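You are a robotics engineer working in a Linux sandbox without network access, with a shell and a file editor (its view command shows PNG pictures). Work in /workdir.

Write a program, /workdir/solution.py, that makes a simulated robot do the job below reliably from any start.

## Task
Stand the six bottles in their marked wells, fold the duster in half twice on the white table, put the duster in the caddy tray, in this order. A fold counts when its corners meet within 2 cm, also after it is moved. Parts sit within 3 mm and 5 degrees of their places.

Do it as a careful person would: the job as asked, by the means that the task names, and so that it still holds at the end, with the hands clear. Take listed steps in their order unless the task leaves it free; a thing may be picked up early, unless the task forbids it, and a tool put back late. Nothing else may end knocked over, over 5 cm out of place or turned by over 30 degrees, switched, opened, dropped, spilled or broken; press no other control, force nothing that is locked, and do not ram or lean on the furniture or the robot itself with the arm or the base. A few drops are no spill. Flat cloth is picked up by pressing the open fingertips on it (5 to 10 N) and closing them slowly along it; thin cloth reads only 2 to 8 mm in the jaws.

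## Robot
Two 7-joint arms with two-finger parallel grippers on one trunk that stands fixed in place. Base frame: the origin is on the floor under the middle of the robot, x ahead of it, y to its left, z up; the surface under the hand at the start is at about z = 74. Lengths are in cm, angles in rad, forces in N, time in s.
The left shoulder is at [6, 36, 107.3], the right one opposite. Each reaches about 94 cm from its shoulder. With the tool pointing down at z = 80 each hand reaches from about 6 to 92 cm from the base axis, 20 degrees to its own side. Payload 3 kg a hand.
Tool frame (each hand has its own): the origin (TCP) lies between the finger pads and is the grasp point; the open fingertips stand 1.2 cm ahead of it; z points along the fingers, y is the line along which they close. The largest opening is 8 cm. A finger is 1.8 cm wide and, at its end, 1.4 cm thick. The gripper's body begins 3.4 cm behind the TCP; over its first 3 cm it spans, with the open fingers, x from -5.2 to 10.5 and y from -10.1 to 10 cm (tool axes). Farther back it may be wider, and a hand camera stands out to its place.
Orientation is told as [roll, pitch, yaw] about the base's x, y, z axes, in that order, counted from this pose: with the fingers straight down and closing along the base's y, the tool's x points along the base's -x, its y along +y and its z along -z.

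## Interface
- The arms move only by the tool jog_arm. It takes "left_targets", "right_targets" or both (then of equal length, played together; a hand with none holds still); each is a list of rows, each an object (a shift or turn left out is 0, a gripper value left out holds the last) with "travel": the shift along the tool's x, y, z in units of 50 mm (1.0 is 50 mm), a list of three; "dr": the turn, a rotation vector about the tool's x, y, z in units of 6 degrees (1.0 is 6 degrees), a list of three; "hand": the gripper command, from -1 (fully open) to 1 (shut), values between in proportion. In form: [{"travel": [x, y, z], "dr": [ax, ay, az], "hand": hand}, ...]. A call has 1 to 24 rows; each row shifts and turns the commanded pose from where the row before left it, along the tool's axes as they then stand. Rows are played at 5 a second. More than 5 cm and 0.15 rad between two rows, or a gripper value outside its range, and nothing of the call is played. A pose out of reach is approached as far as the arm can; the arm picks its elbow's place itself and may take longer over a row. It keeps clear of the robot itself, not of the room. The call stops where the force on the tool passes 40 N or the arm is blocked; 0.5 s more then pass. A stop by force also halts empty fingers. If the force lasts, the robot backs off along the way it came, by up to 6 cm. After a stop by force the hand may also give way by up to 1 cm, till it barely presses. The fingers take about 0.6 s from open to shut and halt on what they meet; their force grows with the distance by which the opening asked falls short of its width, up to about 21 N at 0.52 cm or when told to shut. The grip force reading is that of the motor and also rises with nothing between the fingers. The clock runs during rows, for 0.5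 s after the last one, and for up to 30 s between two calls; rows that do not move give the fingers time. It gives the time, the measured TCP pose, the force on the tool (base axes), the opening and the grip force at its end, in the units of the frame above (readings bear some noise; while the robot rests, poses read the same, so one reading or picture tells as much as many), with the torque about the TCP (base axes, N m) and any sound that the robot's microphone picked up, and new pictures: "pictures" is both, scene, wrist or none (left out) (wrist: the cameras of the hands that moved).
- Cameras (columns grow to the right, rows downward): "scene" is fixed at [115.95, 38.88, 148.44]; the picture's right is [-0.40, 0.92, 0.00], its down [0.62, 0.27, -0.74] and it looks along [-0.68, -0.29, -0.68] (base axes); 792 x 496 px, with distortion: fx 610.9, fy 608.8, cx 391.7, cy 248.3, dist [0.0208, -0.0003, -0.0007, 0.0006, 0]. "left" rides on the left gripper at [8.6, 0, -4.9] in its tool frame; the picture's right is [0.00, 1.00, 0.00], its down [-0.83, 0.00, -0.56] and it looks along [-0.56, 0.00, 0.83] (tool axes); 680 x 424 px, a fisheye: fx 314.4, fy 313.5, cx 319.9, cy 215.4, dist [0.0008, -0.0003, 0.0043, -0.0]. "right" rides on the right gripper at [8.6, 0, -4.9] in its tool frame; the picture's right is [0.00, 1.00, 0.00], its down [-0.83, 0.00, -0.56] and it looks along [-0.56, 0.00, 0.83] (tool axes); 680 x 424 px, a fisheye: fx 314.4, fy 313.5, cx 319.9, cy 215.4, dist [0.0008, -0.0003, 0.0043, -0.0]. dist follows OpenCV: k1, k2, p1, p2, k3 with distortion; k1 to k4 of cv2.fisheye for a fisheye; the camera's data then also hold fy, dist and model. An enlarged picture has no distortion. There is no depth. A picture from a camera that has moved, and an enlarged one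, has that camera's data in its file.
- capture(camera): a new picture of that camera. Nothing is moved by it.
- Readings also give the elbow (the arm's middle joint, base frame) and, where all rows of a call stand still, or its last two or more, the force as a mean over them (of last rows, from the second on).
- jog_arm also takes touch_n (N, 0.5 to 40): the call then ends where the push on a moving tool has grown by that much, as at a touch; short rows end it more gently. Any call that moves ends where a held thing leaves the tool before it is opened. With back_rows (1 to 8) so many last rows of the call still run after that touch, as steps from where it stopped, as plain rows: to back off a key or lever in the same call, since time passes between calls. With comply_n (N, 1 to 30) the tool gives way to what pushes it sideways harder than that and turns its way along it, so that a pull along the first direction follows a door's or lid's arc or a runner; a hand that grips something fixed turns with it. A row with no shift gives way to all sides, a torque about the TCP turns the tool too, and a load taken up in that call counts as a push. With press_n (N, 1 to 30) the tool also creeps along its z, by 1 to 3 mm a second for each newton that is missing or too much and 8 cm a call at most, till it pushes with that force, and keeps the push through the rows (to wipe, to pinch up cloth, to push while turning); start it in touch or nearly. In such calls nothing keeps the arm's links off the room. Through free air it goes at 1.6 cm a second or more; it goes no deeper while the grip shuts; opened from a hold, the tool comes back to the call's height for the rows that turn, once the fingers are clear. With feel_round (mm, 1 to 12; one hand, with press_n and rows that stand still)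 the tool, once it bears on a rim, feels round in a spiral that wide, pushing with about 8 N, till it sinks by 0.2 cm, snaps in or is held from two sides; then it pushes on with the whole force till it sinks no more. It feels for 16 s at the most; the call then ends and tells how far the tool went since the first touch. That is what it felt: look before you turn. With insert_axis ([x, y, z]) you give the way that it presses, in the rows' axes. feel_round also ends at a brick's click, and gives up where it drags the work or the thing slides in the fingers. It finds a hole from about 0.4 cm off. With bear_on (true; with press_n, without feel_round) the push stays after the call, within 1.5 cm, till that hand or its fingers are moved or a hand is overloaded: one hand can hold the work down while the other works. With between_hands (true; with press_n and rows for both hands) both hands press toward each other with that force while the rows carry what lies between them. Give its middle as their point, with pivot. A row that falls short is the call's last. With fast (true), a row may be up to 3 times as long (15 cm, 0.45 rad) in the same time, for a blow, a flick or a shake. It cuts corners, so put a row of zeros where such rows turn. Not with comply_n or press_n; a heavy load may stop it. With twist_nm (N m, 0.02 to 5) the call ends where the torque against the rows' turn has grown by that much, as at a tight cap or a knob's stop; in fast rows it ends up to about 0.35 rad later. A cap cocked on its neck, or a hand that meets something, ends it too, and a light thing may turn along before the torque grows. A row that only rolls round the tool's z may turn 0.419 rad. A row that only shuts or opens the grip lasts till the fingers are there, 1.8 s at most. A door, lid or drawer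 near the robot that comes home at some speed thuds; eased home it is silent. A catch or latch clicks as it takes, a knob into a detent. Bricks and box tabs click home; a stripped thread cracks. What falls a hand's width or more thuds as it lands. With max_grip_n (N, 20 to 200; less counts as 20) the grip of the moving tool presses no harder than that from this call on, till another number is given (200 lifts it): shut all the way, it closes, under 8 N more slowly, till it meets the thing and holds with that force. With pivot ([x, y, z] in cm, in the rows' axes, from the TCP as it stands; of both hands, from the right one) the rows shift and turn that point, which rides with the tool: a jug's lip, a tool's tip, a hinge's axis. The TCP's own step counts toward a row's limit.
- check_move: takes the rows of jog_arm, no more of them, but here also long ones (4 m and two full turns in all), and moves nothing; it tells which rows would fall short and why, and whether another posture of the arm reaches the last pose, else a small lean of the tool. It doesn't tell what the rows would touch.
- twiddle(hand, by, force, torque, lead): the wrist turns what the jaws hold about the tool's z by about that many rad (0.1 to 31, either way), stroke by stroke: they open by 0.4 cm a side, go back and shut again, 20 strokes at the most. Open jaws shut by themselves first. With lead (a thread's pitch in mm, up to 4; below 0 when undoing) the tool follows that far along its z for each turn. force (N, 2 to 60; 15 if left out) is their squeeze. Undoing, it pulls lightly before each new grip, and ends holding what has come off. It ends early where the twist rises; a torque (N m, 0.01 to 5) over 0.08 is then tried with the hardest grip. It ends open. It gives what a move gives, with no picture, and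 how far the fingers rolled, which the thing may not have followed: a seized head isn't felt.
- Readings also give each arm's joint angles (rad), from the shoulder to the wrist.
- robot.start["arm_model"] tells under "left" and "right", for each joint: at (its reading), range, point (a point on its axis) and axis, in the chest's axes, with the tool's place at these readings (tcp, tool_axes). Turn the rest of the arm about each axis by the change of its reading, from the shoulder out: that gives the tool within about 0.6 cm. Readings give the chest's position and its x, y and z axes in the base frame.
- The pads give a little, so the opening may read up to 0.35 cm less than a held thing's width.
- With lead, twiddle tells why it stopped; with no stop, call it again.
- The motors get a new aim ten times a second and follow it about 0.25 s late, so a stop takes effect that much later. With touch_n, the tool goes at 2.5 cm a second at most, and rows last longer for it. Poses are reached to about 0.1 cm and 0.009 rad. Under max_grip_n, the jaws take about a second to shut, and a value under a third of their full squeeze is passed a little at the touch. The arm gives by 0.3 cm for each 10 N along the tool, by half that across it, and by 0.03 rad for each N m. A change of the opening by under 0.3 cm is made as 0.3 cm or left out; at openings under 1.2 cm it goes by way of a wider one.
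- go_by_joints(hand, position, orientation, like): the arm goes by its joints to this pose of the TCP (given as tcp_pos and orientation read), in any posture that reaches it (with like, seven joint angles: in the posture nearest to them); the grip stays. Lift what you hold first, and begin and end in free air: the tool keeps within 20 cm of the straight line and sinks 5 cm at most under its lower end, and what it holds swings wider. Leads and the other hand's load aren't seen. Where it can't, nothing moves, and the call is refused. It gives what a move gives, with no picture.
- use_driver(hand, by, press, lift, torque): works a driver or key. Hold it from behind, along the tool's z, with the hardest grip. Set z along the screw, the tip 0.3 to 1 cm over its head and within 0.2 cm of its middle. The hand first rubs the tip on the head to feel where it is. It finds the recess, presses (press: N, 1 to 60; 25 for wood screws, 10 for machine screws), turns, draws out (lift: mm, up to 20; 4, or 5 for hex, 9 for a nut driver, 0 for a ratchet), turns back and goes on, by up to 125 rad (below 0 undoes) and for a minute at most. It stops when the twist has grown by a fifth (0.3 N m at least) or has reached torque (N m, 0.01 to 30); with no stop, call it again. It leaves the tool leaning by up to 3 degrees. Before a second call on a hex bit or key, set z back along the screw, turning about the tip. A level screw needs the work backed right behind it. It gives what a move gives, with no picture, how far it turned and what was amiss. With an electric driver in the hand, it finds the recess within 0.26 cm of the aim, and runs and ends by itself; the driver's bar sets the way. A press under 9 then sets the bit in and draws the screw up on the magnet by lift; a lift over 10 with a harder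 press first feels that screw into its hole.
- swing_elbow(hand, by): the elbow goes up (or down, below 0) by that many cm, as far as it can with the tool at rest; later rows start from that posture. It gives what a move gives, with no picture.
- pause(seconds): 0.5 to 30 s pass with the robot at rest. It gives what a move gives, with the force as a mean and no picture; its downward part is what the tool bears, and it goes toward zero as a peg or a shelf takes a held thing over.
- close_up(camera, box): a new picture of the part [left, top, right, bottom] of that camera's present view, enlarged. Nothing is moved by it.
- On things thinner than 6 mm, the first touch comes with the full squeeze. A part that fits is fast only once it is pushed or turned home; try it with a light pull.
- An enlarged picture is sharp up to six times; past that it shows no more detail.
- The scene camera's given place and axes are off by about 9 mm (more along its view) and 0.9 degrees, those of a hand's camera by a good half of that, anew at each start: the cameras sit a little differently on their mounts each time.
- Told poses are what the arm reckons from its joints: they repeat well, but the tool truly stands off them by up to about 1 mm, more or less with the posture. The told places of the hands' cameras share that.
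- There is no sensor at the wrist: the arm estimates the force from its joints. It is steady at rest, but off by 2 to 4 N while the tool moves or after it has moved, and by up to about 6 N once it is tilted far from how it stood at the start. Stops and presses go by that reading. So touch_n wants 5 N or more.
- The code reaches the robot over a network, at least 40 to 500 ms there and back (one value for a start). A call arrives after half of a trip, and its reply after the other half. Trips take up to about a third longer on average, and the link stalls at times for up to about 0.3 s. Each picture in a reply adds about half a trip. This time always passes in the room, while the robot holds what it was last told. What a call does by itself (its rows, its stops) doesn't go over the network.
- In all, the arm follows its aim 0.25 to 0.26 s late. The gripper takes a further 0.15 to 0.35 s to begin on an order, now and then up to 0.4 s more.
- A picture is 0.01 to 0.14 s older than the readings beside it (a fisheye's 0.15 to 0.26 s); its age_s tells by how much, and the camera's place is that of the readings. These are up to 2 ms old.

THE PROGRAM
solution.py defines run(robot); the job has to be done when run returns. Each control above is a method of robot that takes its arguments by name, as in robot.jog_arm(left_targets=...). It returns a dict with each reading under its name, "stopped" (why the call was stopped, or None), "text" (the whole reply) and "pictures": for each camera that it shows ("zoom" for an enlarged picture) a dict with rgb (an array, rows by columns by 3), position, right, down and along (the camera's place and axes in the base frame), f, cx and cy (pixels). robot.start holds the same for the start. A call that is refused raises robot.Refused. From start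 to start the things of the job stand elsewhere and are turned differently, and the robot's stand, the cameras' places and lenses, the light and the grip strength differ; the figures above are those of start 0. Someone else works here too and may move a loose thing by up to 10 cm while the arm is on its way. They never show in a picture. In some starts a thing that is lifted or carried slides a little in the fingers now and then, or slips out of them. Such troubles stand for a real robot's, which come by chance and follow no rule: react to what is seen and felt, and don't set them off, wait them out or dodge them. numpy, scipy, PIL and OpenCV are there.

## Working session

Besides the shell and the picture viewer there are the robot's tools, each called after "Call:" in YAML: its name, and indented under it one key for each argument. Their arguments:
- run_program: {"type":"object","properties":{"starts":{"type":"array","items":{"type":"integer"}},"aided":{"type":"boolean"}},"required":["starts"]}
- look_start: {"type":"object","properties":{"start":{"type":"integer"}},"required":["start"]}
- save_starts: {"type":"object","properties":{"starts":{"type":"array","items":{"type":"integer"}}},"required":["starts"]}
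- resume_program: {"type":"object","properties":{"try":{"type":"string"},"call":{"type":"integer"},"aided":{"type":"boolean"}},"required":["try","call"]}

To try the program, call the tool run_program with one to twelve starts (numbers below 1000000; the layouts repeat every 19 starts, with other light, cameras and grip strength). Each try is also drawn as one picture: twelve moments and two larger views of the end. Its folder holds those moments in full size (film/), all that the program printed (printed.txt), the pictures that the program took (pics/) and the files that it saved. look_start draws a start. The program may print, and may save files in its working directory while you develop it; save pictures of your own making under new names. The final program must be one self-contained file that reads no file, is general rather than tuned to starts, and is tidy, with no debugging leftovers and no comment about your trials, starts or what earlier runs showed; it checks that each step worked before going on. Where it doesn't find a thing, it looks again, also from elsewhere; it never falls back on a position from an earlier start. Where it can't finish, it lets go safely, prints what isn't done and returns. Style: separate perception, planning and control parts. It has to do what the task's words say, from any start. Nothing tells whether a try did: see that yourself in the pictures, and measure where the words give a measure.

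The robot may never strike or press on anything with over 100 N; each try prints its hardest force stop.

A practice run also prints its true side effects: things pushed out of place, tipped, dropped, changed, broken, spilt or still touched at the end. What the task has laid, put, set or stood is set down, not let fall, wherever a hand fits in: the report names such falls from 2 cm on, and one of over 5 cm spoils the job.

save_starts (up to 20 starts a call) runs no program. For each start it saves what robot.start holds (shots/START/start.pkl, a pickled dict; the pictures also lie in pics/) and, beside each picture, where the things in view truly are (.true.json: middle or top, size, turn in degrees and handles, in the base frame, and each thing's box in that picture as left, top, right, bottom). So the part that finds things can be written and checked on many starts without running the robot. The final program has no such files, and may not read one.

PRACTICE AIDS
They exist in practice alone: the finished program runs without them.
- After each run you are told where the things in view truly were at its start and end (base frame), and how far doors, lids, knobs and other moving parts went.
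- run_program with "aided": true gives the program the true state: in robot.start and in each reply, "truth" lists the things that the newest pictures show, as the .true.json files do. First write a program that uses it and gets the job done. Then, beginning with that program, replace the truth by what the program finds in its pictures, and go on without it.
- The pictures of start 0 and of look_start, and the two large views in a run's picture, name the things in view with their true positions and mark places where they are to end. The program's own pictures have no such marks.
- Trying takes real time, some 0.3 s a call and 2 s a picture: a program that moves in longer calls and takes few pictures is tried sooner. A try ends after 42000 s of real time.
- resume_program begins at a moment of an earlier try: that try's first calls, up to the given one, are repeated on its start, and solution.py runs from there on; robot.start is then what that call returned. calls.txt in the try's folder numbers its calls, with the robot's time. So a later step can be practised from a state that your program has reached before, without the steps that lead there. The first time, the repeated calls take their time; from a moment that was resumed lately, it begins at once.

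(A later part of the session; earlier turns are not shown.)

```bash
cd /workdir; ls; ls src runs | head -150; wc -l src/*.py; cat src/a_head.py
```

```text
__pycache__
dev
pics
runs
shots
solution.py
src
start0
tmp
runs:
002_start1
003_start0
004_start0
005_start0
006_start0
007_start0
008_start0
009_start0
010_start0
011_start0
012_start0
013_start0
014_start0
015_start0
016_start0
017_start0
018_start0
019_start0
020_start0
021_start0
022_start0
023_start0
024_start0
025_start0
026_start0
027_start0
028_start0
029_start0
030_start11
030_start7
031_start1
031_start13
031_start4
031_start7
032_start21
032_start22
032_start24
032_start26
032_start27
032_start28
032_start30
032_start31
032_start35
032_start37
033_start24
034_start22
035_start37
036_start37
037_start11414
037_start13315
037_start15217
037_start1900
037_start19003
037_start2034
037_start38005
037_start3804
037_start57011
037_start5706
037_start7610
037_start9513
038_start5
039_start22
039_start24
039_start26
039_start30
039_start31
039_start35

src:
a_head.py
b_see.py
build.sh
c_plan.py
d_ctl.py
e1.py
e2.py
e3.py
e4.py
ed.py
p0.py
t0.py
t1.py
t10.py
t11.py
t12.py
t13.py
t14.py
t2.py
t3.py
t4.py
t5.py
t6.py
t7.py
t8.py
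t9.py
v1
v2
x1.py
x2.py
x3.py
x4.py
x_restore.py
z_debug.py
   175 src/a_head.py
   409 src/b_see.py
   232 src/c_plan.py
   664 src/d_ctl.py
    95 src/e1.py
   248 src/e2.py
   342 src/e3.py
    25 src/e4.py
     5 src/ed.py
   138 src/p0.py
    25 src/t0.py
    25 src/t1.py
     6 src/t10.py
    16 src/t11.py
    12 src/t12.py
    27 src/t13.py
     8 src/t14.py
    26 src/t2.py
     5 src/t3.py
    15 src/t4.py
    14 src/t5.py
    10 src/t6.py
     8 src/t7.py
     6 src/t8.py
    41 src/t9.py
    23 src/x1.py
    20 src/x2.py
    18 src/x3.py
    20 src/x4.py
     9 src/x_restore.py
    68 src/z_debug.py
  2735 total
"""Stand six bottles in a caddy, fold a duster twice and lay it in the caddy's tray.

Lengths are in cm and angles in rad, in the robot's base frame. All looking is done
with the left hand's camera, whose mounting is first calibrated on the caddy's wells.
"""
import contextlib
import itertools
import math
from collections import namedtuple

import cv2
import numpy as np
from scipy.optimize import least_squares
from scipy.spatial.transform import Rotation

# ======================================================================================
# The things and the hand
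# ======================================================================================

NOMINAL_TABLE = 74.0
PLYWOOD_DEPTH = 1.9  # of the middle of the brown band in the table's side

# Each bottle has a well of its own width, marked with its name and colour.
Kind = namedtuple("Kind", "name radius height hue well_offset")
KINDS = (
    Kind("oil", 1.80, 8.6, 24, 10.2),
    Kind("cleaner", 1.60, 8.6, 142, 5.6),
    Kind("navy paint", 1.45, 7.6, 228, 1.3),
    Kind("grey paint", 1.30, 7.6, None, -2.8),
    Kind("stain", 1.20, 8.1, 0, -6.8),
    Kind("glue", 1.05, 8.6, 44, -10.7),
)
TALLEST = max(kind.height for kind in KINDS)
# How far below a bottle's top its bands end.
CAP, SHOULDER, LABEL_TOP, LABEL_FOOT = 1.6, 2.0, 2.4, 4.85

CADDY_HALF = np.array([13.2, 13.3])
CADDY_HEIGHT, CADDY_FLOOR = 3.0, 0.6
WELL_ROW, WELL_PLAY = 10.5, 0.06
TRAY_MIDDLE, TRAY_HALF = -2.4, np.array([12.4, 10.0])

DUSTER_SIDE, DUSTER_HUE = 29.7, 210

SIDES = {"left": 1, "right": -1}
FINGERTIP = 1.2
CAMERA_PLACE, CAMERA_PITCH = np.array([8.6, 0.0, -4.9]), 0.594

# ======================================================================================
# Geometry
# ======================================================================================

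AHEAD, LEFT, UP = np.eye(3)
QUARTER = math.pi / 2
FINGERS_DOWN = np.diag([-1.0, 1.0, -1.0])

Pose = namedtuple("Pose", "place axes")
Bottle = namedtuple("Bottle", "kind top axis")  # the axis points from the foot to the top


def length(vector):
    return np.linalg.norm(vector, axis=-1)


def unit(vector):
    return vector / np.maximum(length(vector), 1e-9)[..., None]


def ramp(value, low, high):
    return np.clip((value - low) / (high - low), 0, 1)


def turn(rotation_vector):
    return Rotation.from_rotvec(rotation_vector).as_matrix()


def turn_between(axes, other):
    """The rotation vector, in the first axes, that leads to the other axes."""
    return Rotation.from_matrix(axes.T @ other).as_rotvec()


def frame(axis, side):
    """Axes whose first is this one and whose second lies toward side."""
    third = unit(np.cross(axis, side))
    return np.stack([axis, np.cross(third, axis), third], -1)


def righting(axis):
    """The smallest rotation that makes an axis point up."""
    return turn(unit(np.cross(axis, UP)) * math.acos(np.clip(axis[2], -1, 1)))


def heading(vector):
    return math.atan2(vector[1], vector[0])


def direction(angle):
    return np.stack([np.cos(angle), np.sin(angle), 0 * angle], -1)


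def circle(count):
    return direction(np.arange(count) * 2 * math.pi / count)


def at_height(points, z):
    flat = np.asarray(points, float)[..., :2]
    return np.concatenate([flat, np.full_like(flat[..., :1], z)], -1)


def grid(xs, ys, z):
    return at_height(np.stack(np.meshgrid(xs, ys, indexing="ij"), -1), z)


def hand_axes(yaw=0.0, lean=0.0, toward=0.0):
    """Fingers down, turned by yaw, then leaned so that they point toward a heading."""
    return turn(lean * direction(toward - QUARTER)) @ turn(yaw * UP) @ FINGERS_DOWN


def shifted(pose, shift):
    return Pose(pose.place + shift, pose.axes)


def cap_radius(kind):
    return min(1.2, kind.radius - 0.2)


def foot_of(bottle):
    return bottle.top - bottle.kind.height * bottle.axis


def middle_of(bottle):
    return bottle.top - bottle.kind.height / 2 * bottle.axis


def standing(kind, foot):
    return Bottle(kind, foot + kind.height * UP, UP)


def lying(kind, middle, floor, axis):
    return Bottle(kind, at_height(middle, floor + kind.radius) + kind.height / 2 * axis, axis)


def has_fallen(bottle):
    return bottle.axis[2] < 0.9


def carried(bottle, pose, to):
    """Where a bottle gets to when the hand that holds it goes to another pose."""
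    rotation = to.axes @ pose.axes.T
    return Bottle(bottle.kind, to.place + rotation @ (bottle.top - pose.place),
                  rotation @ bottle.axis)


class Caddy(namedtuple("Caddy", "x y yaw rim")):
    def point(self, along, across):
        """A point at the rim's height; the wells lie toward positive across."""
        return np.array([self.x, self.y, self.rim]) + turn(self.yaw * UP) @ [along, across, 0]

    def local(self, points):
        return ((points - self.point(0, 0)) @ turn(self.yaw * UP))[..., :2]

    def well(self, kind):
        return self.point(kind.well_offset, WELL_ROW)

    def seated(self, kind):
        return standing(kind, self.well(kind) - (CADDY_HEIGHT - CADDY_FLOOR) * UP)

    def in_tray(self, points):
        return (abs(self.local(points) - [0, TRAY_MIDDLE]) < TRAY_HALF).all(-1)

    def floor_at(self, points):
        """The height of the table, the tray or the rim beneath points."""
        covered = (abs(self.local(points)) <= CADDY_HALF).all(-1)
        return self.rim - np.select([self.in_tray(points), covered], [CADDY_HEIGHT - CADDY_FLOOR, 0], CADDY_HEIGHT)
```

```bash
cd /workdir; cat src/b_see.py
```

```text
# ======================================================================================
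# Perception
# ======================================================================================

class Camera:
    """The geometry of a fisheye picture; mount is the camera's shift and turn on the hand."""

    def __init__(self, picture, mount):
        axes = np.array([picture[key] for key in ("right", "down", "along")], float).T
        axes = Rotation.from_matrix(axes).as_matrix()
        self.place = np.array(picture["position"], float) + axes @ mount[:3]
        self.axes = axes @ turn(mount[3:])
        self.focal = np.array([picture["f"], picture["fy"]])
        self.centre = np.array([picture["cx"], picture["cy"]])
        self.bend = np.r_[picture["dist"][3::-1], 1.0]

    def project(self, points):
        local = (points - self.place) @ self.axes
        aside = np.maximum(length(local[..., :2]), 1e-9)
        angle = np.arctan2(aside, local[..., 2])
        scale = angle * np.polyval(self.bend, angle ** 2) / aside
        return local[..., :2] * scale[..., None] * self.focal + self.centre

    def on_plane(self, pixels, z):
        flat = (pixels - self.centre) / self.focal
        bent = angle = length(flat)[..., None]
        for _ in range(6):
            angle = bent / np.polyval(self.bend, angle ** 2)
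        rays = np.concatenate([unit(flat) * np.sin(angle), np.cos(angle)], -1) @ self.axes.T
        return self.place + rays * (z - self.place[2]) / rays[..., 2:]


class View(Camera):
    """A picture with its colours balanced so that the table is about (1, 1, 1)."""

    def __init__(self, picture, mount):
        super().__init__(picture, mount)
        self.picture = picture
        rgb = cv2.GaussianBlur(picture["rgb"].astype(np.float32), (0, 0), 0.7) + 1
        neutral = rgb[(rgb.min(-1) > 0.82 * rgb.max(-1)) & (rgb.min(-1) > 70)]
        white = np.median(neutral, axis=0) if len(neutral) > 500 else np.full(3, 160)
        self.rgb = rgb / white.astype(np.float32)
        self.hue, self.saturation, self.value = cv2.split(cv2.cvtColor(self.rgb, cv2.COLOR_RGB2HSV))
        self.red, _, blue = cv2.split(self.rgb)
        self.pale = self.rgb.min(-1)
        self.brown = (self.red - blue) / (self.red + blue)

    def read(self, image, points):
        return read_pixels(image, self.project(points))

    def hue_error(self, hue):
        return abs((self.hue - hue + 180) % 360 - 180)


def read_pixels(image, pixels):
    """Values at a two-dimensional array of pixels; NaN outside the picture."""
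    pixels = pixels.astype(np.float32)
    return cv2.remap(image, pixels[..., 0], pixels[..., 1], cv2.INTER_LINEAR,
                     borderValue=(np.nan,) * 3)


def find_steps(image, pixels, normals, reach):
    """The shift along each normal to the strongest step up in brightness, and its strength."""
    shifts = np.arange(-reach - 1.5, reach + 1.6, 0.5)
    values = read_pixels(image, pixels[:, None] + normals[:, None] * shifts[:, None])
    level = (values[:, 4:] + values[:, :-4]).max(1, keepdims=True)
    rise = np.nan_to_num((values[:, 4:] - values[:, :-4]) / level)
    best = 1 + rise[:, 1:-1].argmax(1)
    before, peak, after = (rise[np.arange(len(best)), best + i] for i in (-1, 0, 1))
    between = (before - after) / np.minimum(before - 2 * peak + after, -1e-6)
    strength = peak * ((peak >= before) & (peak >= after))
    return shifts[2 + best] + 0.25 * np.clip(between, -2, 2), strength


def fit_edges(view, image, model, guess, spread, reaches):
    """Fit a model's parameters, which may stray from the guess by about spread, to a picture.

    The model gives points on edges, the edges' directions and their brighter sides.
    Returns the parameters and which of the points were seen where they belong.
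    """
    guess, spread = np.array(guess, float), np.array(spread, float)
    fit = guess.copy()
    for reach in reaches:
        points, along, bright = model(fit)
        pixels = view.project(points)
        normals = unit(view.project(points + 0.01 * along) - pixels)[:, ::-1] * [1, -1]

        def moved_by(other):
            return ((view.project(other) - pixels) * normals).sum(-1)

        normals *= np.sign(moved_by(points + 0.01 * bright))[:, None]
        shifts, strength = find_steps(image, pixels, normals, reach)
        slope = np.stack([1e3 * moved_by(model(fit + 1e-3 * nudge)[0])
                          for nudge in np.diag(spread)], -1)
        trust = (strength > 0.03) * np.minimum(strength / 0.1, 1)
        step = np.zeros(len(fit))
        for scale in (reach, reach / 2, 0.7, 0.5, 0.5):
            weighted = slope.T * trust / (1 + ((shifts - slope @ step) / scale) ** 2) ** 2
            step = np.linalg.solve(weighted @ slope + np.eye(len(fit)),
                                   weighted @ shifts + (guess - fit) / spread)
        fit += step * spread
    return fit, (trust > 0) & (abs(shifts - slope @ step) < 0.8)


def well_rims(centres, kinds):
    out = circle(40)
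    points = [centre + (kind.radius + WELL_PLAY) * out for centre, kind in zip(centres, kinds)]
    out = np.tile(out, (len(kinds), 1))
    return np.vstack(points), np.cross(UP, out), out


def fit_well(view, kind, guess):
    """The middle of a well's rim near the guess, or None."""
    fit, seen = fit_edges(view, view.red, lambda xy: well_rims([np.r_[xy, guess[2]]], [kind]),
                          guess[:2], [1, 1], (12, 8, 4, 2, 2))
    return np.r_[fit, guess[2]] if seen.mean() > 0.6 else None


def find_caddy(view, rim, empty):
    """The caddy, found by its wooden bar and the rims of the empty wells, or None."""
    cell, middle = 0.25, np.array([45.0, 10.0, 0.0])
    span = np.arange(-45, 45, cell)
    wood = (ramp(view.brown, 0.05, 0.15) * np.minimum(view.red, 1.3)).astype(np.float32)
    top = np.nan_to_num(view.read(wood, middle + grid(span, span, rim)))
    xs, ys = np.arange(-15, 15.01, cell), np.arange(-3, 5.3, cell)
    x, y, _ = grid(xs, ys, 0).transpose(2, 0, 1)
    bar = ((abs(x) < CADDY_HALF[0]) & (y < CADDY_HALF[1] - WELL_ROW)).astype(np.float32)
    for kind in KINDS:
        bar[np.hypot(x - kind.well_offset, y) < kind.radius] = 0.3
    scores, guesses = [], []
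    for degrees in range(0, 360, 3):
        warp = cv2.getRotationMatrix2D((45 / cell, 45 / cell), -degrees, 1)
        match = cv2.matchTemplate(cv2.warpAffine(top, warp, top.shape), bar - bar.mean(), cv2.TM_CCORR)
        _, score, _, (column, row) = cv2.minMaxLoc(match)
        yaw = math.radians(degrees)
        centre = middle + turn(yaw * UP) @ [span[row] - xs[0], span[column] - ys[0] - WELL_ROW, 0]
        scores.append(score)
        guesses.append([centre[0], centre[1], yaw, rim])
    scores = np.array(scores)
    peaks = (scores >= np.roll(scores, 1)) & (scores >= np.roll(scores, -1))

    def rims(fit):
        return well_rims([Caddy(*fit).well(kind) for kind in empty], empty)

    fits = [fit_edges(view, view.red, rims, guesses[i], [1, 1, 0.1, 0.5], (7, 4, 2, 2))
            for i in np.argsort(-scores * peaks)[:6]]
    fit, seen = max(fits, key=lambda pair: pair[1].mean())
    return Caddy(*fit) if seen.mean() > 0.7 else None


def calibrate(pictures, caddy):
    """The camera's mounting and the caddy that best explain the wells in several pictures."""
    def sightings_in(picture):
        view = View(picture, mount)
        rough = find_caddy(view, caddy.rim, KINDS)
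        if rough is None or length(rough.point(0, 0) - caddy.point(0, 0)) > 2.5:
            return []
        wells = [(kind, fit_well(view, kind, rough.well(kind))) for kind in KINDS]
        return [(kind, view.project(well)) for kind, well in wells if well is not None]

    def misfit(fit):
        guess, errors = Caddy(*fit[6:]), [fit[:3] / 0.4, fit[3:6] / 0.007]
        for picture, seen in sightings:
            spots = Camera(picture, fit[:6]).on_plane(np.array([at for _, at in seen]), guess.rim)
            errors.append((spots - [guess.well(kind) for kind, _ in seen]).ravel() / 0.03)
        return np.concatenate(errors)

    mount = np.zeros(6)
    sightings = [(picture, sightings_in(picture)) for picture in pictures]
    sightings = [(picture, seen) for picture, seen in sightings if len(seen) >= 4]
    if len(sightings) < len(pictures) - 1:
        return None
    result = least_squares(misfit, np.r_[mount, caddy], loss="soft_l1", x_scale="jac")
    return (result.x[:6], Caddy(*result.x[6:])) if np.std(result.fun) < 1.5 else None


def find_table_edge(view, table, inside):
    """The y of the table's left edge, from its plywood side seen from outside, or None."""
    xs, ys = view.place[0] + np.arange(-15, 15, 0.25), np.arange(inside, view.place[1] - 2, 0.05)
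    if len(ys) < 40:
        return None
    brown = np.median(np.nan_to_num(view.read(view.brown, grid(xs, ys, table - PLYWOOD_DEPTH))), 0)
    ridge = brown[12:-12] - np.maximum(brown[:-24], brown[24:])
    return ys[12 + ridge.argmax()] if ridge.max() > 0.04 else None


def bottle_colours(view, kind):
    """Three maps: paleness, being white, and having this bottle's colour."""
    if kind.hue is None:
        coloured = ramp(view.saturation, 0.3, 0.2)
    else:
        coloured = ramp(view.hue_error(kind.hue), 14, 7) * ramp(view.saturation, 0.15, 0.35)
    return np.dstack([view.pale, ramp(view.saturation, 0.35, 0.2), coloured]).astype(np.float32)


def bottle_likeness(view, colours, kind, tops, axis, top_in_view=True):
    """How well a bottle with its top at each of these points would match, from 0 to 1."""
    def band(depth, radius, angles):
        front = view.place - tops
        front = unit(front - (front @ axis)[:, None] * axis)[:, None]
        angles = np.array(angles)[:, None]
        out = np.cos(angles) * front + np.sin(angles) * np.cross(axis, front)
        return np.nan_to_num(view.read(colours, tops[:, None] - depth * axis + radius * out))

    def contrast(white, dark):
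        step = ramp(1 - dark[..., 0] / np.maximum(white[..., 0], 0.3), 0.05, 0.3)
        return (step * white[..., 1] * dark[..., 2]).mean(1)

    if len(tops) > 30000:
        return np.concatenate([bottle_likeness(view, colours, kind, part, axis, top_in_view)
                               for part in np.array_split(tops, 2)])
    likeness = np.zeros(len(tops))
    cap, neck = cap_radius(kind), (kind.radius + cap_radius(kind)) / 2 + 0.1
    hopeful = contrast(band(0.8, cap, [0]), band(SHOULDER - 0.1, neck, [0])) > 0.1
    if hopeful.any():
        tops, angles = tops[hopeful], [-0.8, -0.3, 0.3, 0.8]
        shoulder = band(SHOULDER - 0.1, neck, angles)
        body = band(LABEL_FOOT + 0.6, kind.radius, [-0.6, -0.2, 0.2, 0.6])
        lid = contrast(band(0.0, 0.5, [0, 1.6, 3.1, 4.7]), shoulder) if top_in_view else 1
        likeness[hopeful] = np.sqrt(contrast(band(LABEL_FOOT - 0.45, kind.radius, angles), body)
                                    * contrast(band(LABEL_TOP + 0.45, kind.radius, angles), shoulder)
                                    * contrast(band(1.0, cap, angles), shoulder) * lid)
    return likeness


def bottle_rings(view, bottle):
    """The near halves of the three sharp edges that run round a bottle."""
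    kind, top, axis = bottle
    front = view.place - top
    front = unit(front - (front @ axis) * axis)
    angles = np.linspace(-1.15, 1.15, 21)[:, None]
    out = np.cos(angles) * front + np.sin(angles) * np.cross(axis, front)
    points = [top - LABEL_FOOT * axis + kind.radius * out, top - LABEL_TOP * axis + kind.radius * out,
              top - CAP * axis + cap_radius(kind) * out]
    bright = [axis + 0 * out, -axis + 0 * out, axis - out]
    return np.vstack(points), np.tile(np.cross(axis, out), (3, 1)), np.vstack(bright)


def fit_bottle(view, bottle, shifts, turns=(), reaches=(5, 3, 2, 2)):
    """A bottle fitted to a picture within these shifts and turns, and the share of it seen."""
    freedom = np.array([[*shift, 0, 0, 0] for shift in shifts] + [[0, 0, 0, *by] for by in turns])

    def placed(fit):
        shift, by = np.split(fit @ freedom, 2)
        axis = turn(by) @ bottle.axis
        return Bottle(bottle.kind, bottle.top + shift + SHOULDER * (axis - bottle.axis), axis)

    fit, seen = fit_edges(view, view.pale, lambda fit: bottle_rings(view, placed(fit)),
                          np.zeros(len(freedom)), np.ones(len(freedom)), reaches)
    return placed(fit), seen.mean()


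def find_standing(views, kind, floor, xs, ys):
    """The bottle of this kind that stands within a region, or None."""
    tops = grid(xs, ys, floor + kind.height).reshape(-1, 3)
    likeness = np.array([bottle_likeness(view, bottle_colours(view, kind), kind, tops, UP)
                         for view in views])
    total, found = likeness.sum(0), []
    for _ in range(4):
        best = total.argmax()
        if total[best] < 0.4:
            break
        fits = [fit_bottle(view, Bottle(kind, tops[best], UP), [AHEAD, LEFT]) for view in views]
        bottle, seen = max(fits, key=lambda pair: pair[1])
        if seen > 0.6:
            found.append((total[best] * seen, bottle))
        total[length(tops - tops[best]) < 1.5] = 0
    return max(found, key=lambda pair: pair[0])[1] if found else None


def fit_in_views(views, bottle):
    """A roughly known bottle fitted to one view after the other, or None if none bears it out."""
    best = 0
    for view in 2 * views:
        toward, right, up = frame(unit(bottle.top - view.place), bottle.axis).T
        _, nod, roll = frame(bottle.axis, toward).T
        fit, seen = fit_bottle(view, bottle, [0.1 * toward, 0.5 * right, 0.5 * up],
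                               [0.15 * nod, 0.05 * roll], (6, 4, 2, 2))
        if seen > 0.6:
            bottle, best = fit, max(best, seen)
    return bottle if best > 0.7 else None


def find_astray(views, kind, xs, ys, zs):
    """The bottle of this kind in any attitude, by views from several places, or None."""
    region = np.vstack([grid(xs, ys, z) for z in zs])
    colours = [bottle_colours(view, kind) for view in views]
    votes = sum(np.nan_to_num(view.read(maps[..., 2] * ramp(maps[..., 0], 0.75, 0.55), region))
                for view, maps in zip(views, colours))
    bodies, depth = region.reshape(-1, 3)[np.argsort(-votes.ravel())[:8000]], LABEL_FOOT + 0.8
    axes = np.vstack([math.cos(rise) * circle(1 + int(32 * math.cos(rise))) + math.sin(rise) * UP
                      for rise in np.linspace(-0.5, 1, 13) * QUARTER])
    scores = np.array([sum(bottle_likeness(view, maps, kind, bodies + depth * axis, axis, False)
                           for view, maps in zip(views, colours)) for axis in axes])
    for _ in range(6):
        if scores.max() < 1.05:
            break
        best_axis, best_body = np.unravel_index(scores.argmax(), scores.shape)
        alike = (length(bodies - bodies[best_body]) < 1.5) & (axes @ axes[best_axis] > 0.8)[:, None]
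        weights = np.maximum(scores - 0.75 * scores.max(), 0) * alike
        axis = unit(weights.sum(1) @ axes)
        bottle = fit_in_views(views, Bottle(kind, np.average(bodies, 0, weights.sum(0)) + depth * axis, axis))
        if bottle is not None:
            return bottle
        scores[alike] = 0
    return None


def settled(views, bottle, caddy):
    """A bottle made more exact, if it stands or lies flat on the table or the caddy."""
    kind, middle = bottle.kind, middle_of(bottle)
    floors = caddy.rim - np.array([CADDY_HEIGHT, CADDY_HEIGHT - CADDY_FLOOR, 0])
    if not has_fallen(bottle):
        floor = floors[abs(floors - foot_of(bottle)[2]).argmin()]
        guess, turns = standing(kind, at_height(bottle.top - SHOULDER * bottle.axis, floor)), []
    else:
        floor = floors[abs(floors + kind.radius - middle[2]).argmin()]
        guess, turns = lying(kind, middle, floor, unit(at_height(bottle.axis, 0))), [0.1 * UP]
        if abs(bottle.axis[2]) > 0.17 or abs(middle[2] - floor - kind.radius) > 0.6:
            return bottle
    fits = [fit_bottle(view, guess, [AHEAD, LEFT], turns, (8, 5, 3, 2, 2)) for view in views]
    fit, seen = max(fits, key=lambda pair: pair[1])
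    return fit if seen > 0.6 else guess


def find_filled_caddy(view, caddy, kinds):
    """The caddy near where it was, found by the bottles that stand in its wells, or None."""
    xs, ys = (middle + np.arange(-span, span, 0.2) for middle, span in zip(caddy.point(0, WELL_ROW), (24, 14)))
    found = [find_standing([view], kind, foot_of(caddy.seated(kind))[2], xs, ys) for kind in kinds]
    found = [bottle for bottle in found if bottle is not None]
    if len(found) < 2:
        return None

    def misfit(fit):
        return np.ravel([(Caddy(*fit, caddy.rim).well(kind) - top)[:2] for kind, top, _ in found])

    result = least_squares(misfit, caddy[:3])
    return Caddy(*result.x, caddy.rim) if abs(result.fun).max() < 0.4 else None


def find_held(view, expected, hand):
    """The bottle in the fingers, in which it may have slid or swung, or None."""
    kind, closing, guesses = expected.kind, hand.axes[:, 1], []
    colours, across = bottle_colours(view, kind), np.cross(closing, expected.axis)
    slides = grid(np.arange(-1.0, 1.01, 0.1), np.arange(-1.2, 3.5, 0.1), 0).reshape(-1, 3)
    for swing in np.arange(-0.6, 0.61, 0.05):
        _, top, axis = carried(expected, hand, Pose(hand.place, turn(swing * closing) @ hand.axes))
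        tops = top + slides @ [across, -axis, closing]
        scores = (bottle_likeness(view, colours, kind, tops, axis, top_in_view=False)
                  - abs(slides) @ [0.3, 0.02, 0] - 0.1 * abs(swing))
        guesses.append((scores.max(), Bottle(kind, tops[scores.argmax()], axis)))
    guesses = [expected] + [guess for _, guess in sorted(guesses, key=lambda pair: -pair[0])[:5]]
    fits = [fit_bottle(view, guess, [0.04 * across, guess.axis, 0.2 * closing],
                       [0.2 * closing, 0.05 * across], (10, 6, 4, 2, 2)) for guess in guesses]
    bottle, seen = max(fits, key=lambda pair: pair[1] + 0.1 * (pair is fits[0]))
    return bottle if seen > 0.6 else None


class Cloth(namedtuple("Cloth", "points whole")):
    """The duster's outline on a level plane; whole tells that none of it is out of view."""

    def corners(self):
        """Far left, near left, near right and far right."""
        (_, _), (_, _), degrees = cv2.minAreaRect(self.points[:, :2].astype(np.float32))
        yaw = math.radians((degrees + 45) % 90 - 45)
        return np.array([self.points[(self.points @ direction(yaw + (0.5 + i) * QUARTER)).argmax()]
                         for i in range(4)])

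    def sides(self):
        """The lengths of the left, near, right and far sides."""
        corners = self.corners()
        return length(corners - np.roll(corners, -1, 0))

    def middle(self):
        return self.corners().mean(0)

    def is_rectangle(self, along_x, along_y, within):
        """Whether it lies flat with about these shares of the duster's side."""
        sides = self.sides()
        filled = cv2.contourArea(self.points[:, :2].astype(np.float32)) / np.sqrt(sides.prod())
        wanted = (DUSTER_SIDE - 0.7) * np.array([along_x, along_y] * 2)
        return abs(sides - wanted).max() < within and abs(filled - 1) < 0.12

    def end(self, hand):
        """The middle of the folded duster's left or right end, or None."""
        x, y = self.points[:, 0], SIDES[hand] * self.points[:, 1]
        flanks = x[abs(y.max() - y - 4.5) < 1.5]
        near, far = (np.median(flanks[side * (flanks - flanks.mean()) >= 0]) for side in (-1, 1))
        tip = y[(abs(x - (near + far) / 2) < 2.5) & (y > y.max() - 3)]
        if not len(tip) or abs(far - near - DUSTER_SIDE / 2) > 1.8:
            return None
        return np.array([(near + far) / 2, SIDES[hand] * np.median(tip)])


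def find_duster(view, z, cell=0.1):
    """The largest patch of the duster's blue as it would lie at this height, or None."""
    points = grid(np.arange(18, 105, cell), view.place[1] + np.arange(-45, 45, cell), z)
    blue = ramp(view.hue_error(DUSTER_HUE), 16, 10) * ramp(view.saturation, 0.15, 0.5)
    blue = view.read(blue.astype(np.float32), points)
    mask = cv2.morphologyEx((blue > 0.55).astype(np.uint8), cv2.MORPH_OPEN, np.ones((5, 5)))
    outlines, _ = cv2.findContours(mask, cv2.RETR_EXTERNAL, cv2.CHAIN_APPROX_NONE)
    outline = max(outlines, key=cv2.contourArea, default=None)
    if outline is None or cv2.contourArea(outline) * cell ** 2 < 40:
        return None
    columns, rows = outline[:, 0].T
    unseen = cv2.dilate(np.isnan(blue).astype(np.uint8), np.ones((7, 7)))
    return Cloth(points[rows, columns], not unseen[rows, columns].any())
```

```bash
cd /workdir; cat src/c_plan.py
```

```text
# ======================================================================================
# Planning
# ======================================================================================

GRIP_DEPTHS = (2.8, 2.45, 2.1)  # of the grasp point below a bottle's top; deeper is safer
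SEAT_TILTS = (0.0, -0.15, -0.3)  # tilted back, the hand gets nearer to its shoulder
FINGER_ROOM = 0.7  # between an open finger and the bottle

Grasp = namedtuple("Grasp", "cost pose opening")


class Reach:
    """Tells how near an arm is to being stretched or doubled up in a pose."""

    def __init__(self, start, hand):
        model = start["arm_model"][hand]
        shoulder, elbow, wrist = np.array(model["point"], float)[[0, 3, 4]]
        self.shoulder = np.array(start["chest position"]) + shoulder
        self.longest = length(elbow - shoulder) + length(wrist - elbow)
        bend = (model["range"][3][1] - model["at"][3]) * np.array(model["axis"][3])
        self.shortest = length(elbow - shoulder + turn(bend) @ (wrist - elbow))
        self.along, self.aside, _ = (model["tcp"] - wrist) @ frame(np.array(model["tool_axes"][2]), model["tcp"] - wrist)

    def wrist(self, pose):
        return pose.place - frame(pose.axes[:, 2], pose.place - self.shoulder) @ [self.along, self.aside, 0]

    def strain(self, pose):
        """A cost that is zero in easy reach, also for the way up from the pose."""
        wrist = self.wrist(pose) - self.shoulder
        spare, slack = self.longest - length(wrist), length(wrist[:2]) - self.shortest
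        return math.inf if spare < 0.3 else 4 * max(1.2 - spare, 0) + np.clip(1 - slack, 0, 5)


def viewpoint(eye, yaw, pitch=CAMERA_PITCH):
    """The pose that puts the camera at eye, looking along yaw and pitch up from straight down."""
    axes = hand_axes(yaw, pitch - CAMERA_PITCH, yaw)
    return Pose(np.array(eye, float) - axes @ CAMERA_PLACE, axes)


def tilted_hand(place, yaw, tilt):
    """A pose in which the fingers close level and point ahead of straight down by tilt."""
    return Pose(place, hand_axes(yaw, tilt, yaw))


def above_floor(pose, floor):
    """The pose, raised if need be till the fingertips clear a height."""
    sag = FINGERTIP * -pose.axes[2, 2] + 0.9 * abs(pose.axes[2, 0])
    return shifted(pose, max(floor + sag - pose.place[2], 0) * UP)


def opening_for(kind, skew=0.0):
    return min(8, 2 * (kind.radius + FINGER_ROOM) / math.cos(skew) + 1.8 * abs(math.tan(skew)))


def surface_points(bottle):
    kind, top, axis = bottle
    out = circle(16) @ righting(axis)
    depths = np.r_[0, 0.8, np.linspace(SHOULDER, kind.height, 9)]
    return np.vstack([top - depth * axis + out * (cap_radius(kind) if depth < CAP else kind.radius)
                      for depth in depths] + [foot_of(bottle)])


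def caddy_points(caddy):
    along, across = (np.linspace(-half, half, 45) for half in CADDY_HALF - 0.01)
    top = grid(along, across, 0).reshape(-1, 3) @ turn(caddy.yaw * UP).T + caddy.point(0, 0)
    top[:, 2] = caddy.floor_at(top)
    return np.vstack([top - depth * UP for depth in (0, 1, 2)])


def hand_clearance(pose, opening, points):
    """The least distance from these points to the fingers and the gripper's body."""
    local = (points - pose.place) @ pose.axes
    local[:, 1] = abs(local[:, 1])
    pad = opening / 2
    boxes = (([-0.9, pad, -0.8], [0.9, pad + 1.5, FINGERTIP]),
             ([-1.1, pad, -3.4], [1.1, pad + 2.7, -0.8]),
             ([-5.2, 0, -25], [10.5, 10.1, -3.4]))
    return min(length(local - np.clip(local, low, high)).min(initial=9) for low, high in boxes)


class Planner:
    """Plans what the left hand does with one bottle among the others, the caddy and the table."""

    def __init__(self, reach, caddy, edge, others):
        self.reach, self.caddy, self.edge = reach, caddy, edge
        self.table = caddy.rim - CADDY_HEIGHT
        self.things = np.vstack([caddy_points(caddy), *map(surface_points, others)])
        top = grid(np.arange(15, 105, 0.7), edge - np.arange(0, 45, 0.7), self.table - 0.3)
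        self.points = np.vstack([self.things, top.reshape(-1, 3)])

    def clearance(self, pose, opening, bottle=None):
        points = self.points if bottle is None else np.vstack([self.points, surface_points(bottle)])
        wrist = length(points - self.reach.wrist(pose)).min() - 7
        return min(wrist, hand_clearance(pose, opening, points[length(points - pose.place) < 20]))

    def cost(self, pose, opening, bottle=None):
        """Zero for a pose that is clear and in easy reach, infinite for one that won't do."""
        strain = self.reach.strain(pose)
        room = self.clearance(pose, opening, bottle) if strain < math.inf else 0
        return strain + 4 * max(0.55 - room, 0) if room > 0.2 else math.inf

    def standing_grasp(self, bottle):
        """The best grasp of a standing bottle, and whether it also serves to seat it."""
        kind, opening = bottle.kind, opening_for(bottle.kind)
        seats = {(depth, tilt): 2 * (GRIP_DEPTHS[0] - depth) - 2 * tilt + self.cost(
                     tilted_hand(self.caddy.seated(kind).top - depth * UP, self.caddy.yaw, tilt), opening)
                 for depth in GRIP_DEPTHS for tilt in SEAT_TILTS}
        outward = heading(bottle.top - self.reach.shoulder)
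        ways = [(seat + 0.3 * abs(yaw), depth, yaw, tilt, True) for (depth, tilt), seat in seats.items()
                for yaw in np.radians(np.arange(-120, 61, 15))]
        leans = [(yaw, 0.0) for yaw in np.radians(np.arange(-120, 61, 30))]
        leans += [way for lean in (0.3, 0.45, 0.6, 0.75) for way in ((outward, lean), (outward - math.pi, -lean))]
        ways += [(min(seats.values()) + 3 + 3 * abs(tilt) + 0.3 * abs(yaw) - depth + GRIP_DEPTHS[0],
                  depth, yaw, tilt, False) for depth in GRIP_DEPTHS for yaw, tilt in leans]
        best, seats_it = Grasp(math.inf, None, opening), False
        for cost, depth, yaw, tilt, direct in sorted(ways):
            if cost >= best.cost:
                break
            pose = tilted_hand(bottle.top - depth * UP, yaw, tilt)
            cost += self.cost(pose, opening, bottle)
            if cost < best.cost:
                best, seats_it = Grasp(cost, pose, opening), direct
        return best, seats_it

    def fallen_grasps(self, bottle):
        """Grasps of a fallen bottle, the best first: from the cap's side it can be stood up at once."""
        kind, top, axis = bottle
        floor, grasps = self.caddy.floor_at(middle_of(bottle)) + 0.3, []
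        for depth, skew, flip, tilt in itertools.product(
                (GRIP_DEPTHS[0], kind.height / 2, kind.height - 1.8), (0, 0.3, -0.3, 0.6, -0.6),
                (0, math.pi), np.arange(-6, 7) * 0.15):
            pose = above_floor(tilted_hand(top - depth * axis, heading(-axis) + flip + skew, tilt), floor)
            handy = depth == GRIP_DEPTHS[0] and not flip and tilt > 0.25
            cost = self.cost(pose, opening_for(kind, skew), bottle) + 3 * abs(skew) + abs(tilt) + 1.5 * (not handy)
            if cost < math.inf:
                grasps.append(Grasp(cost, pose, opening_for(kind, skew)))
        return sorted(grasps, key=lambda grasp: grasp.cost)

    def pushes(self, bottle):
        """Where the shut fingers begin and end pushes of a fallen bottle toward open space, the best first."""
        middle, pushes = middle_of(bottle), []
        home = self.caddy.point(0, TRAY_MIDDLE - 4) if self.caddy.in_tray(middle) else [72, self.edge - 9]
        homeward = heading(home[:2] - middle[:2])
        for veer, lift, aside, quarters, tilt in itertools.product(
                (0, -1.2, 1.2), (0.9, 1.5 * bottle.kind.radius), (0, 0.4, -0.4), range(4), np.arange(-6, 7) * 0.15):
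            way = direction(np.array(homeward + veer))
            if veer and (middle + 12 * way)[1] > self.edge - 4:
                continue
            axes = tilted_hand(middle, heading(way) + quarters * QUARTER, tilt).axes
            rear = ((middle - surface_points(bottle)) @ way).max()
            for behind in np.array([1.0, 1.6, 2.4, 3.4]):
                tips = at_height(middle - (rear + behind) * way + aside * np.cross(UP, way), 0)
                begin = above_floor(Pose(tips - FINGERTIP * axes[:, 2], axes), self.caddy.floor_at(middle) + lift)
                cost = self.cost(begin, 0, bottle)
                if cost < math.inf:
                    end = shifted(begin, (behind + 4) * way)
                    pushes.append((cost + self.cost(end, 0) + abs(tilt) + abs(aside) + 4 * abs(veer) + 3 * lift, begin, end))
                    break
        return [(begin, end) for cost, begin, end in sorted(pushes, key=lambda push: push[0]) if cost < math.inf]

    def setting_aside(self, bottle, hand):
        """The cost of the best way to set a held bottle down in the open, its goal and the hand's yaw."""
        kind, options = bottle.kind, []
        spots = grid(np.arange(36, 79, 2), self.edge - np.array([6.5, 8.5]), self.table).reshape(-1, 3)
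        crowding = 13 - length(spots[:, None, :2] - self.things[:, :2]).min(1, initial=13)
        costs = 0.15 * crowding + 0.02 * abs(spots[:, 0] - 68) + 0.1 * (self.edge - 6.5 - spots[:, 1])
        leaned = abs(bottle.axis[2]) > 0.01 and has_fallen(bottle)
        for index in costs.argsort()[:6]:
            spot = spots[index]
            goals = [(standing(kind, spot), yaw, 3 * leaned + cost)
                     for yaw, cost in ((closing_yaw(hand), has_fallen(bottle) * 9), (QUARTER, 0.5), (-QUARTER, 0.5))]
            goals += [(lying(kind, spot - 1.5 * LEFT, self.table, side * LEFT), yaw, 2 + 2 * crowding[index])
                      for side in (1, -1) for yaw in (QUARTER, -QUARTER)]
            for goal, yaw, cost in goals:
                pose = placing(bottle, hand, goal, yaw)
                awkward = pose.axes[2, 2] > -0.2 or pose.axes[1, 2] > 0.4
                cost += costs[index] + min(self.cost(pose, opening_for(kind)), 20) + 40 * awkward
                options.append((cost, goal, yaw))
        return min(options, key=lambda option: option[0])


def closing_yaw(hand):
    return heading(hand.axes[:, 1]) - QUARTER


def placing(bottle, hand, goal, yaw):
    """The pose that brings a held bottle to a goal, with the hand at this yaw."""
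    axes = frame(goal.axis, direction(yaw + QUARTER)) @ frame(bottle.axis, hand.axes[:, 1]).T @ hand.axes
    return Pose(goal.top - carried(bottle, hand, Pose(np.zeros(3), axes)).top, axes)


def gripped(bottle, hand):
    """A fallen bottle as the closing fingers turn and centre it."""
    closing = hand.axes[:, 1]
    axis = unit(bottle.axis - (bottle.axis @ closing) * closing)
    depth = (bottle.top - hand.place) @ bottle.axis
    grasped = bottle.top - depth * bottle.axis
    return Bottle(bottle.kind, grasped - ((grasped - hand.place) @ closing) * closing + depth * axis, axis)


PINCH_SPAN, PINCH_OPENING, PINCH_FORCE = 10.0, 4.0, 7.0
OVERHANG = 2.5  # of the folded duster beyond the table's edge, where it can be clamped
CLAMP_ROOM = 0.45  # between the clamping fingertips and that edge


def pinch_poses(middle, yaw, z, pitch=0.0):
    """Both hands on a line across the duster, their wrists leaning apart."""
    return {hand: Pose(at_height(middle, z) + side * PINCH_SPAN * direction(yaw + QUARTER),
                       turn(-pitch * LEFT) @ hand_axes(yaw - QUARTER, 0.2, yaw - side * QUARTER))
            for hand, side in SIDES.items()}


def first_fold_path(edge, table):
    """Lifted by its middle line, the duster hangs doubled; this trails it flat toward the robot."""
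    y = edge + OVERHANG - DUSTER_SIDE / 2
    return [pinch_poses([x, y], 0.0, table + height, pitch) for x, height, pitch in
            ((75.5, 18, 0.35), (74.5, 16, 0.35), (67.5, 11, 0.3), (59.5, 4, 0.2), (58, 2.8, 0.2))]


def fingertips_at(x, y, z, lean=0.0, yaw=0.0):
    """The pose with the fingertips at a point, leaning in over the table's left edge."""
    axes = hand_axes(yaw, lean, yaw - QUARTER)
    return Pose(np.array([x, y, z]) - FINGERTIP * axes[:, 2], axes)


def tray_path(caddy, table):
    """Trailed over the table and the rim, the hanging layers are combed flat before they land."""
    return [fingertips_at(*caddy.point(ahead, TRAY_MIDDLE)[:2], table + height, lean, caddy.yaw + QUARTER)
            for ahead, height, lean in ((36, 17, 0.3), (33, 14, 0.3), (20, 7.5, 0.3), (8, 7, 0.3),
                                        (-2, 6, 0.3), (-4.5, 3.3, 0.3))]
```

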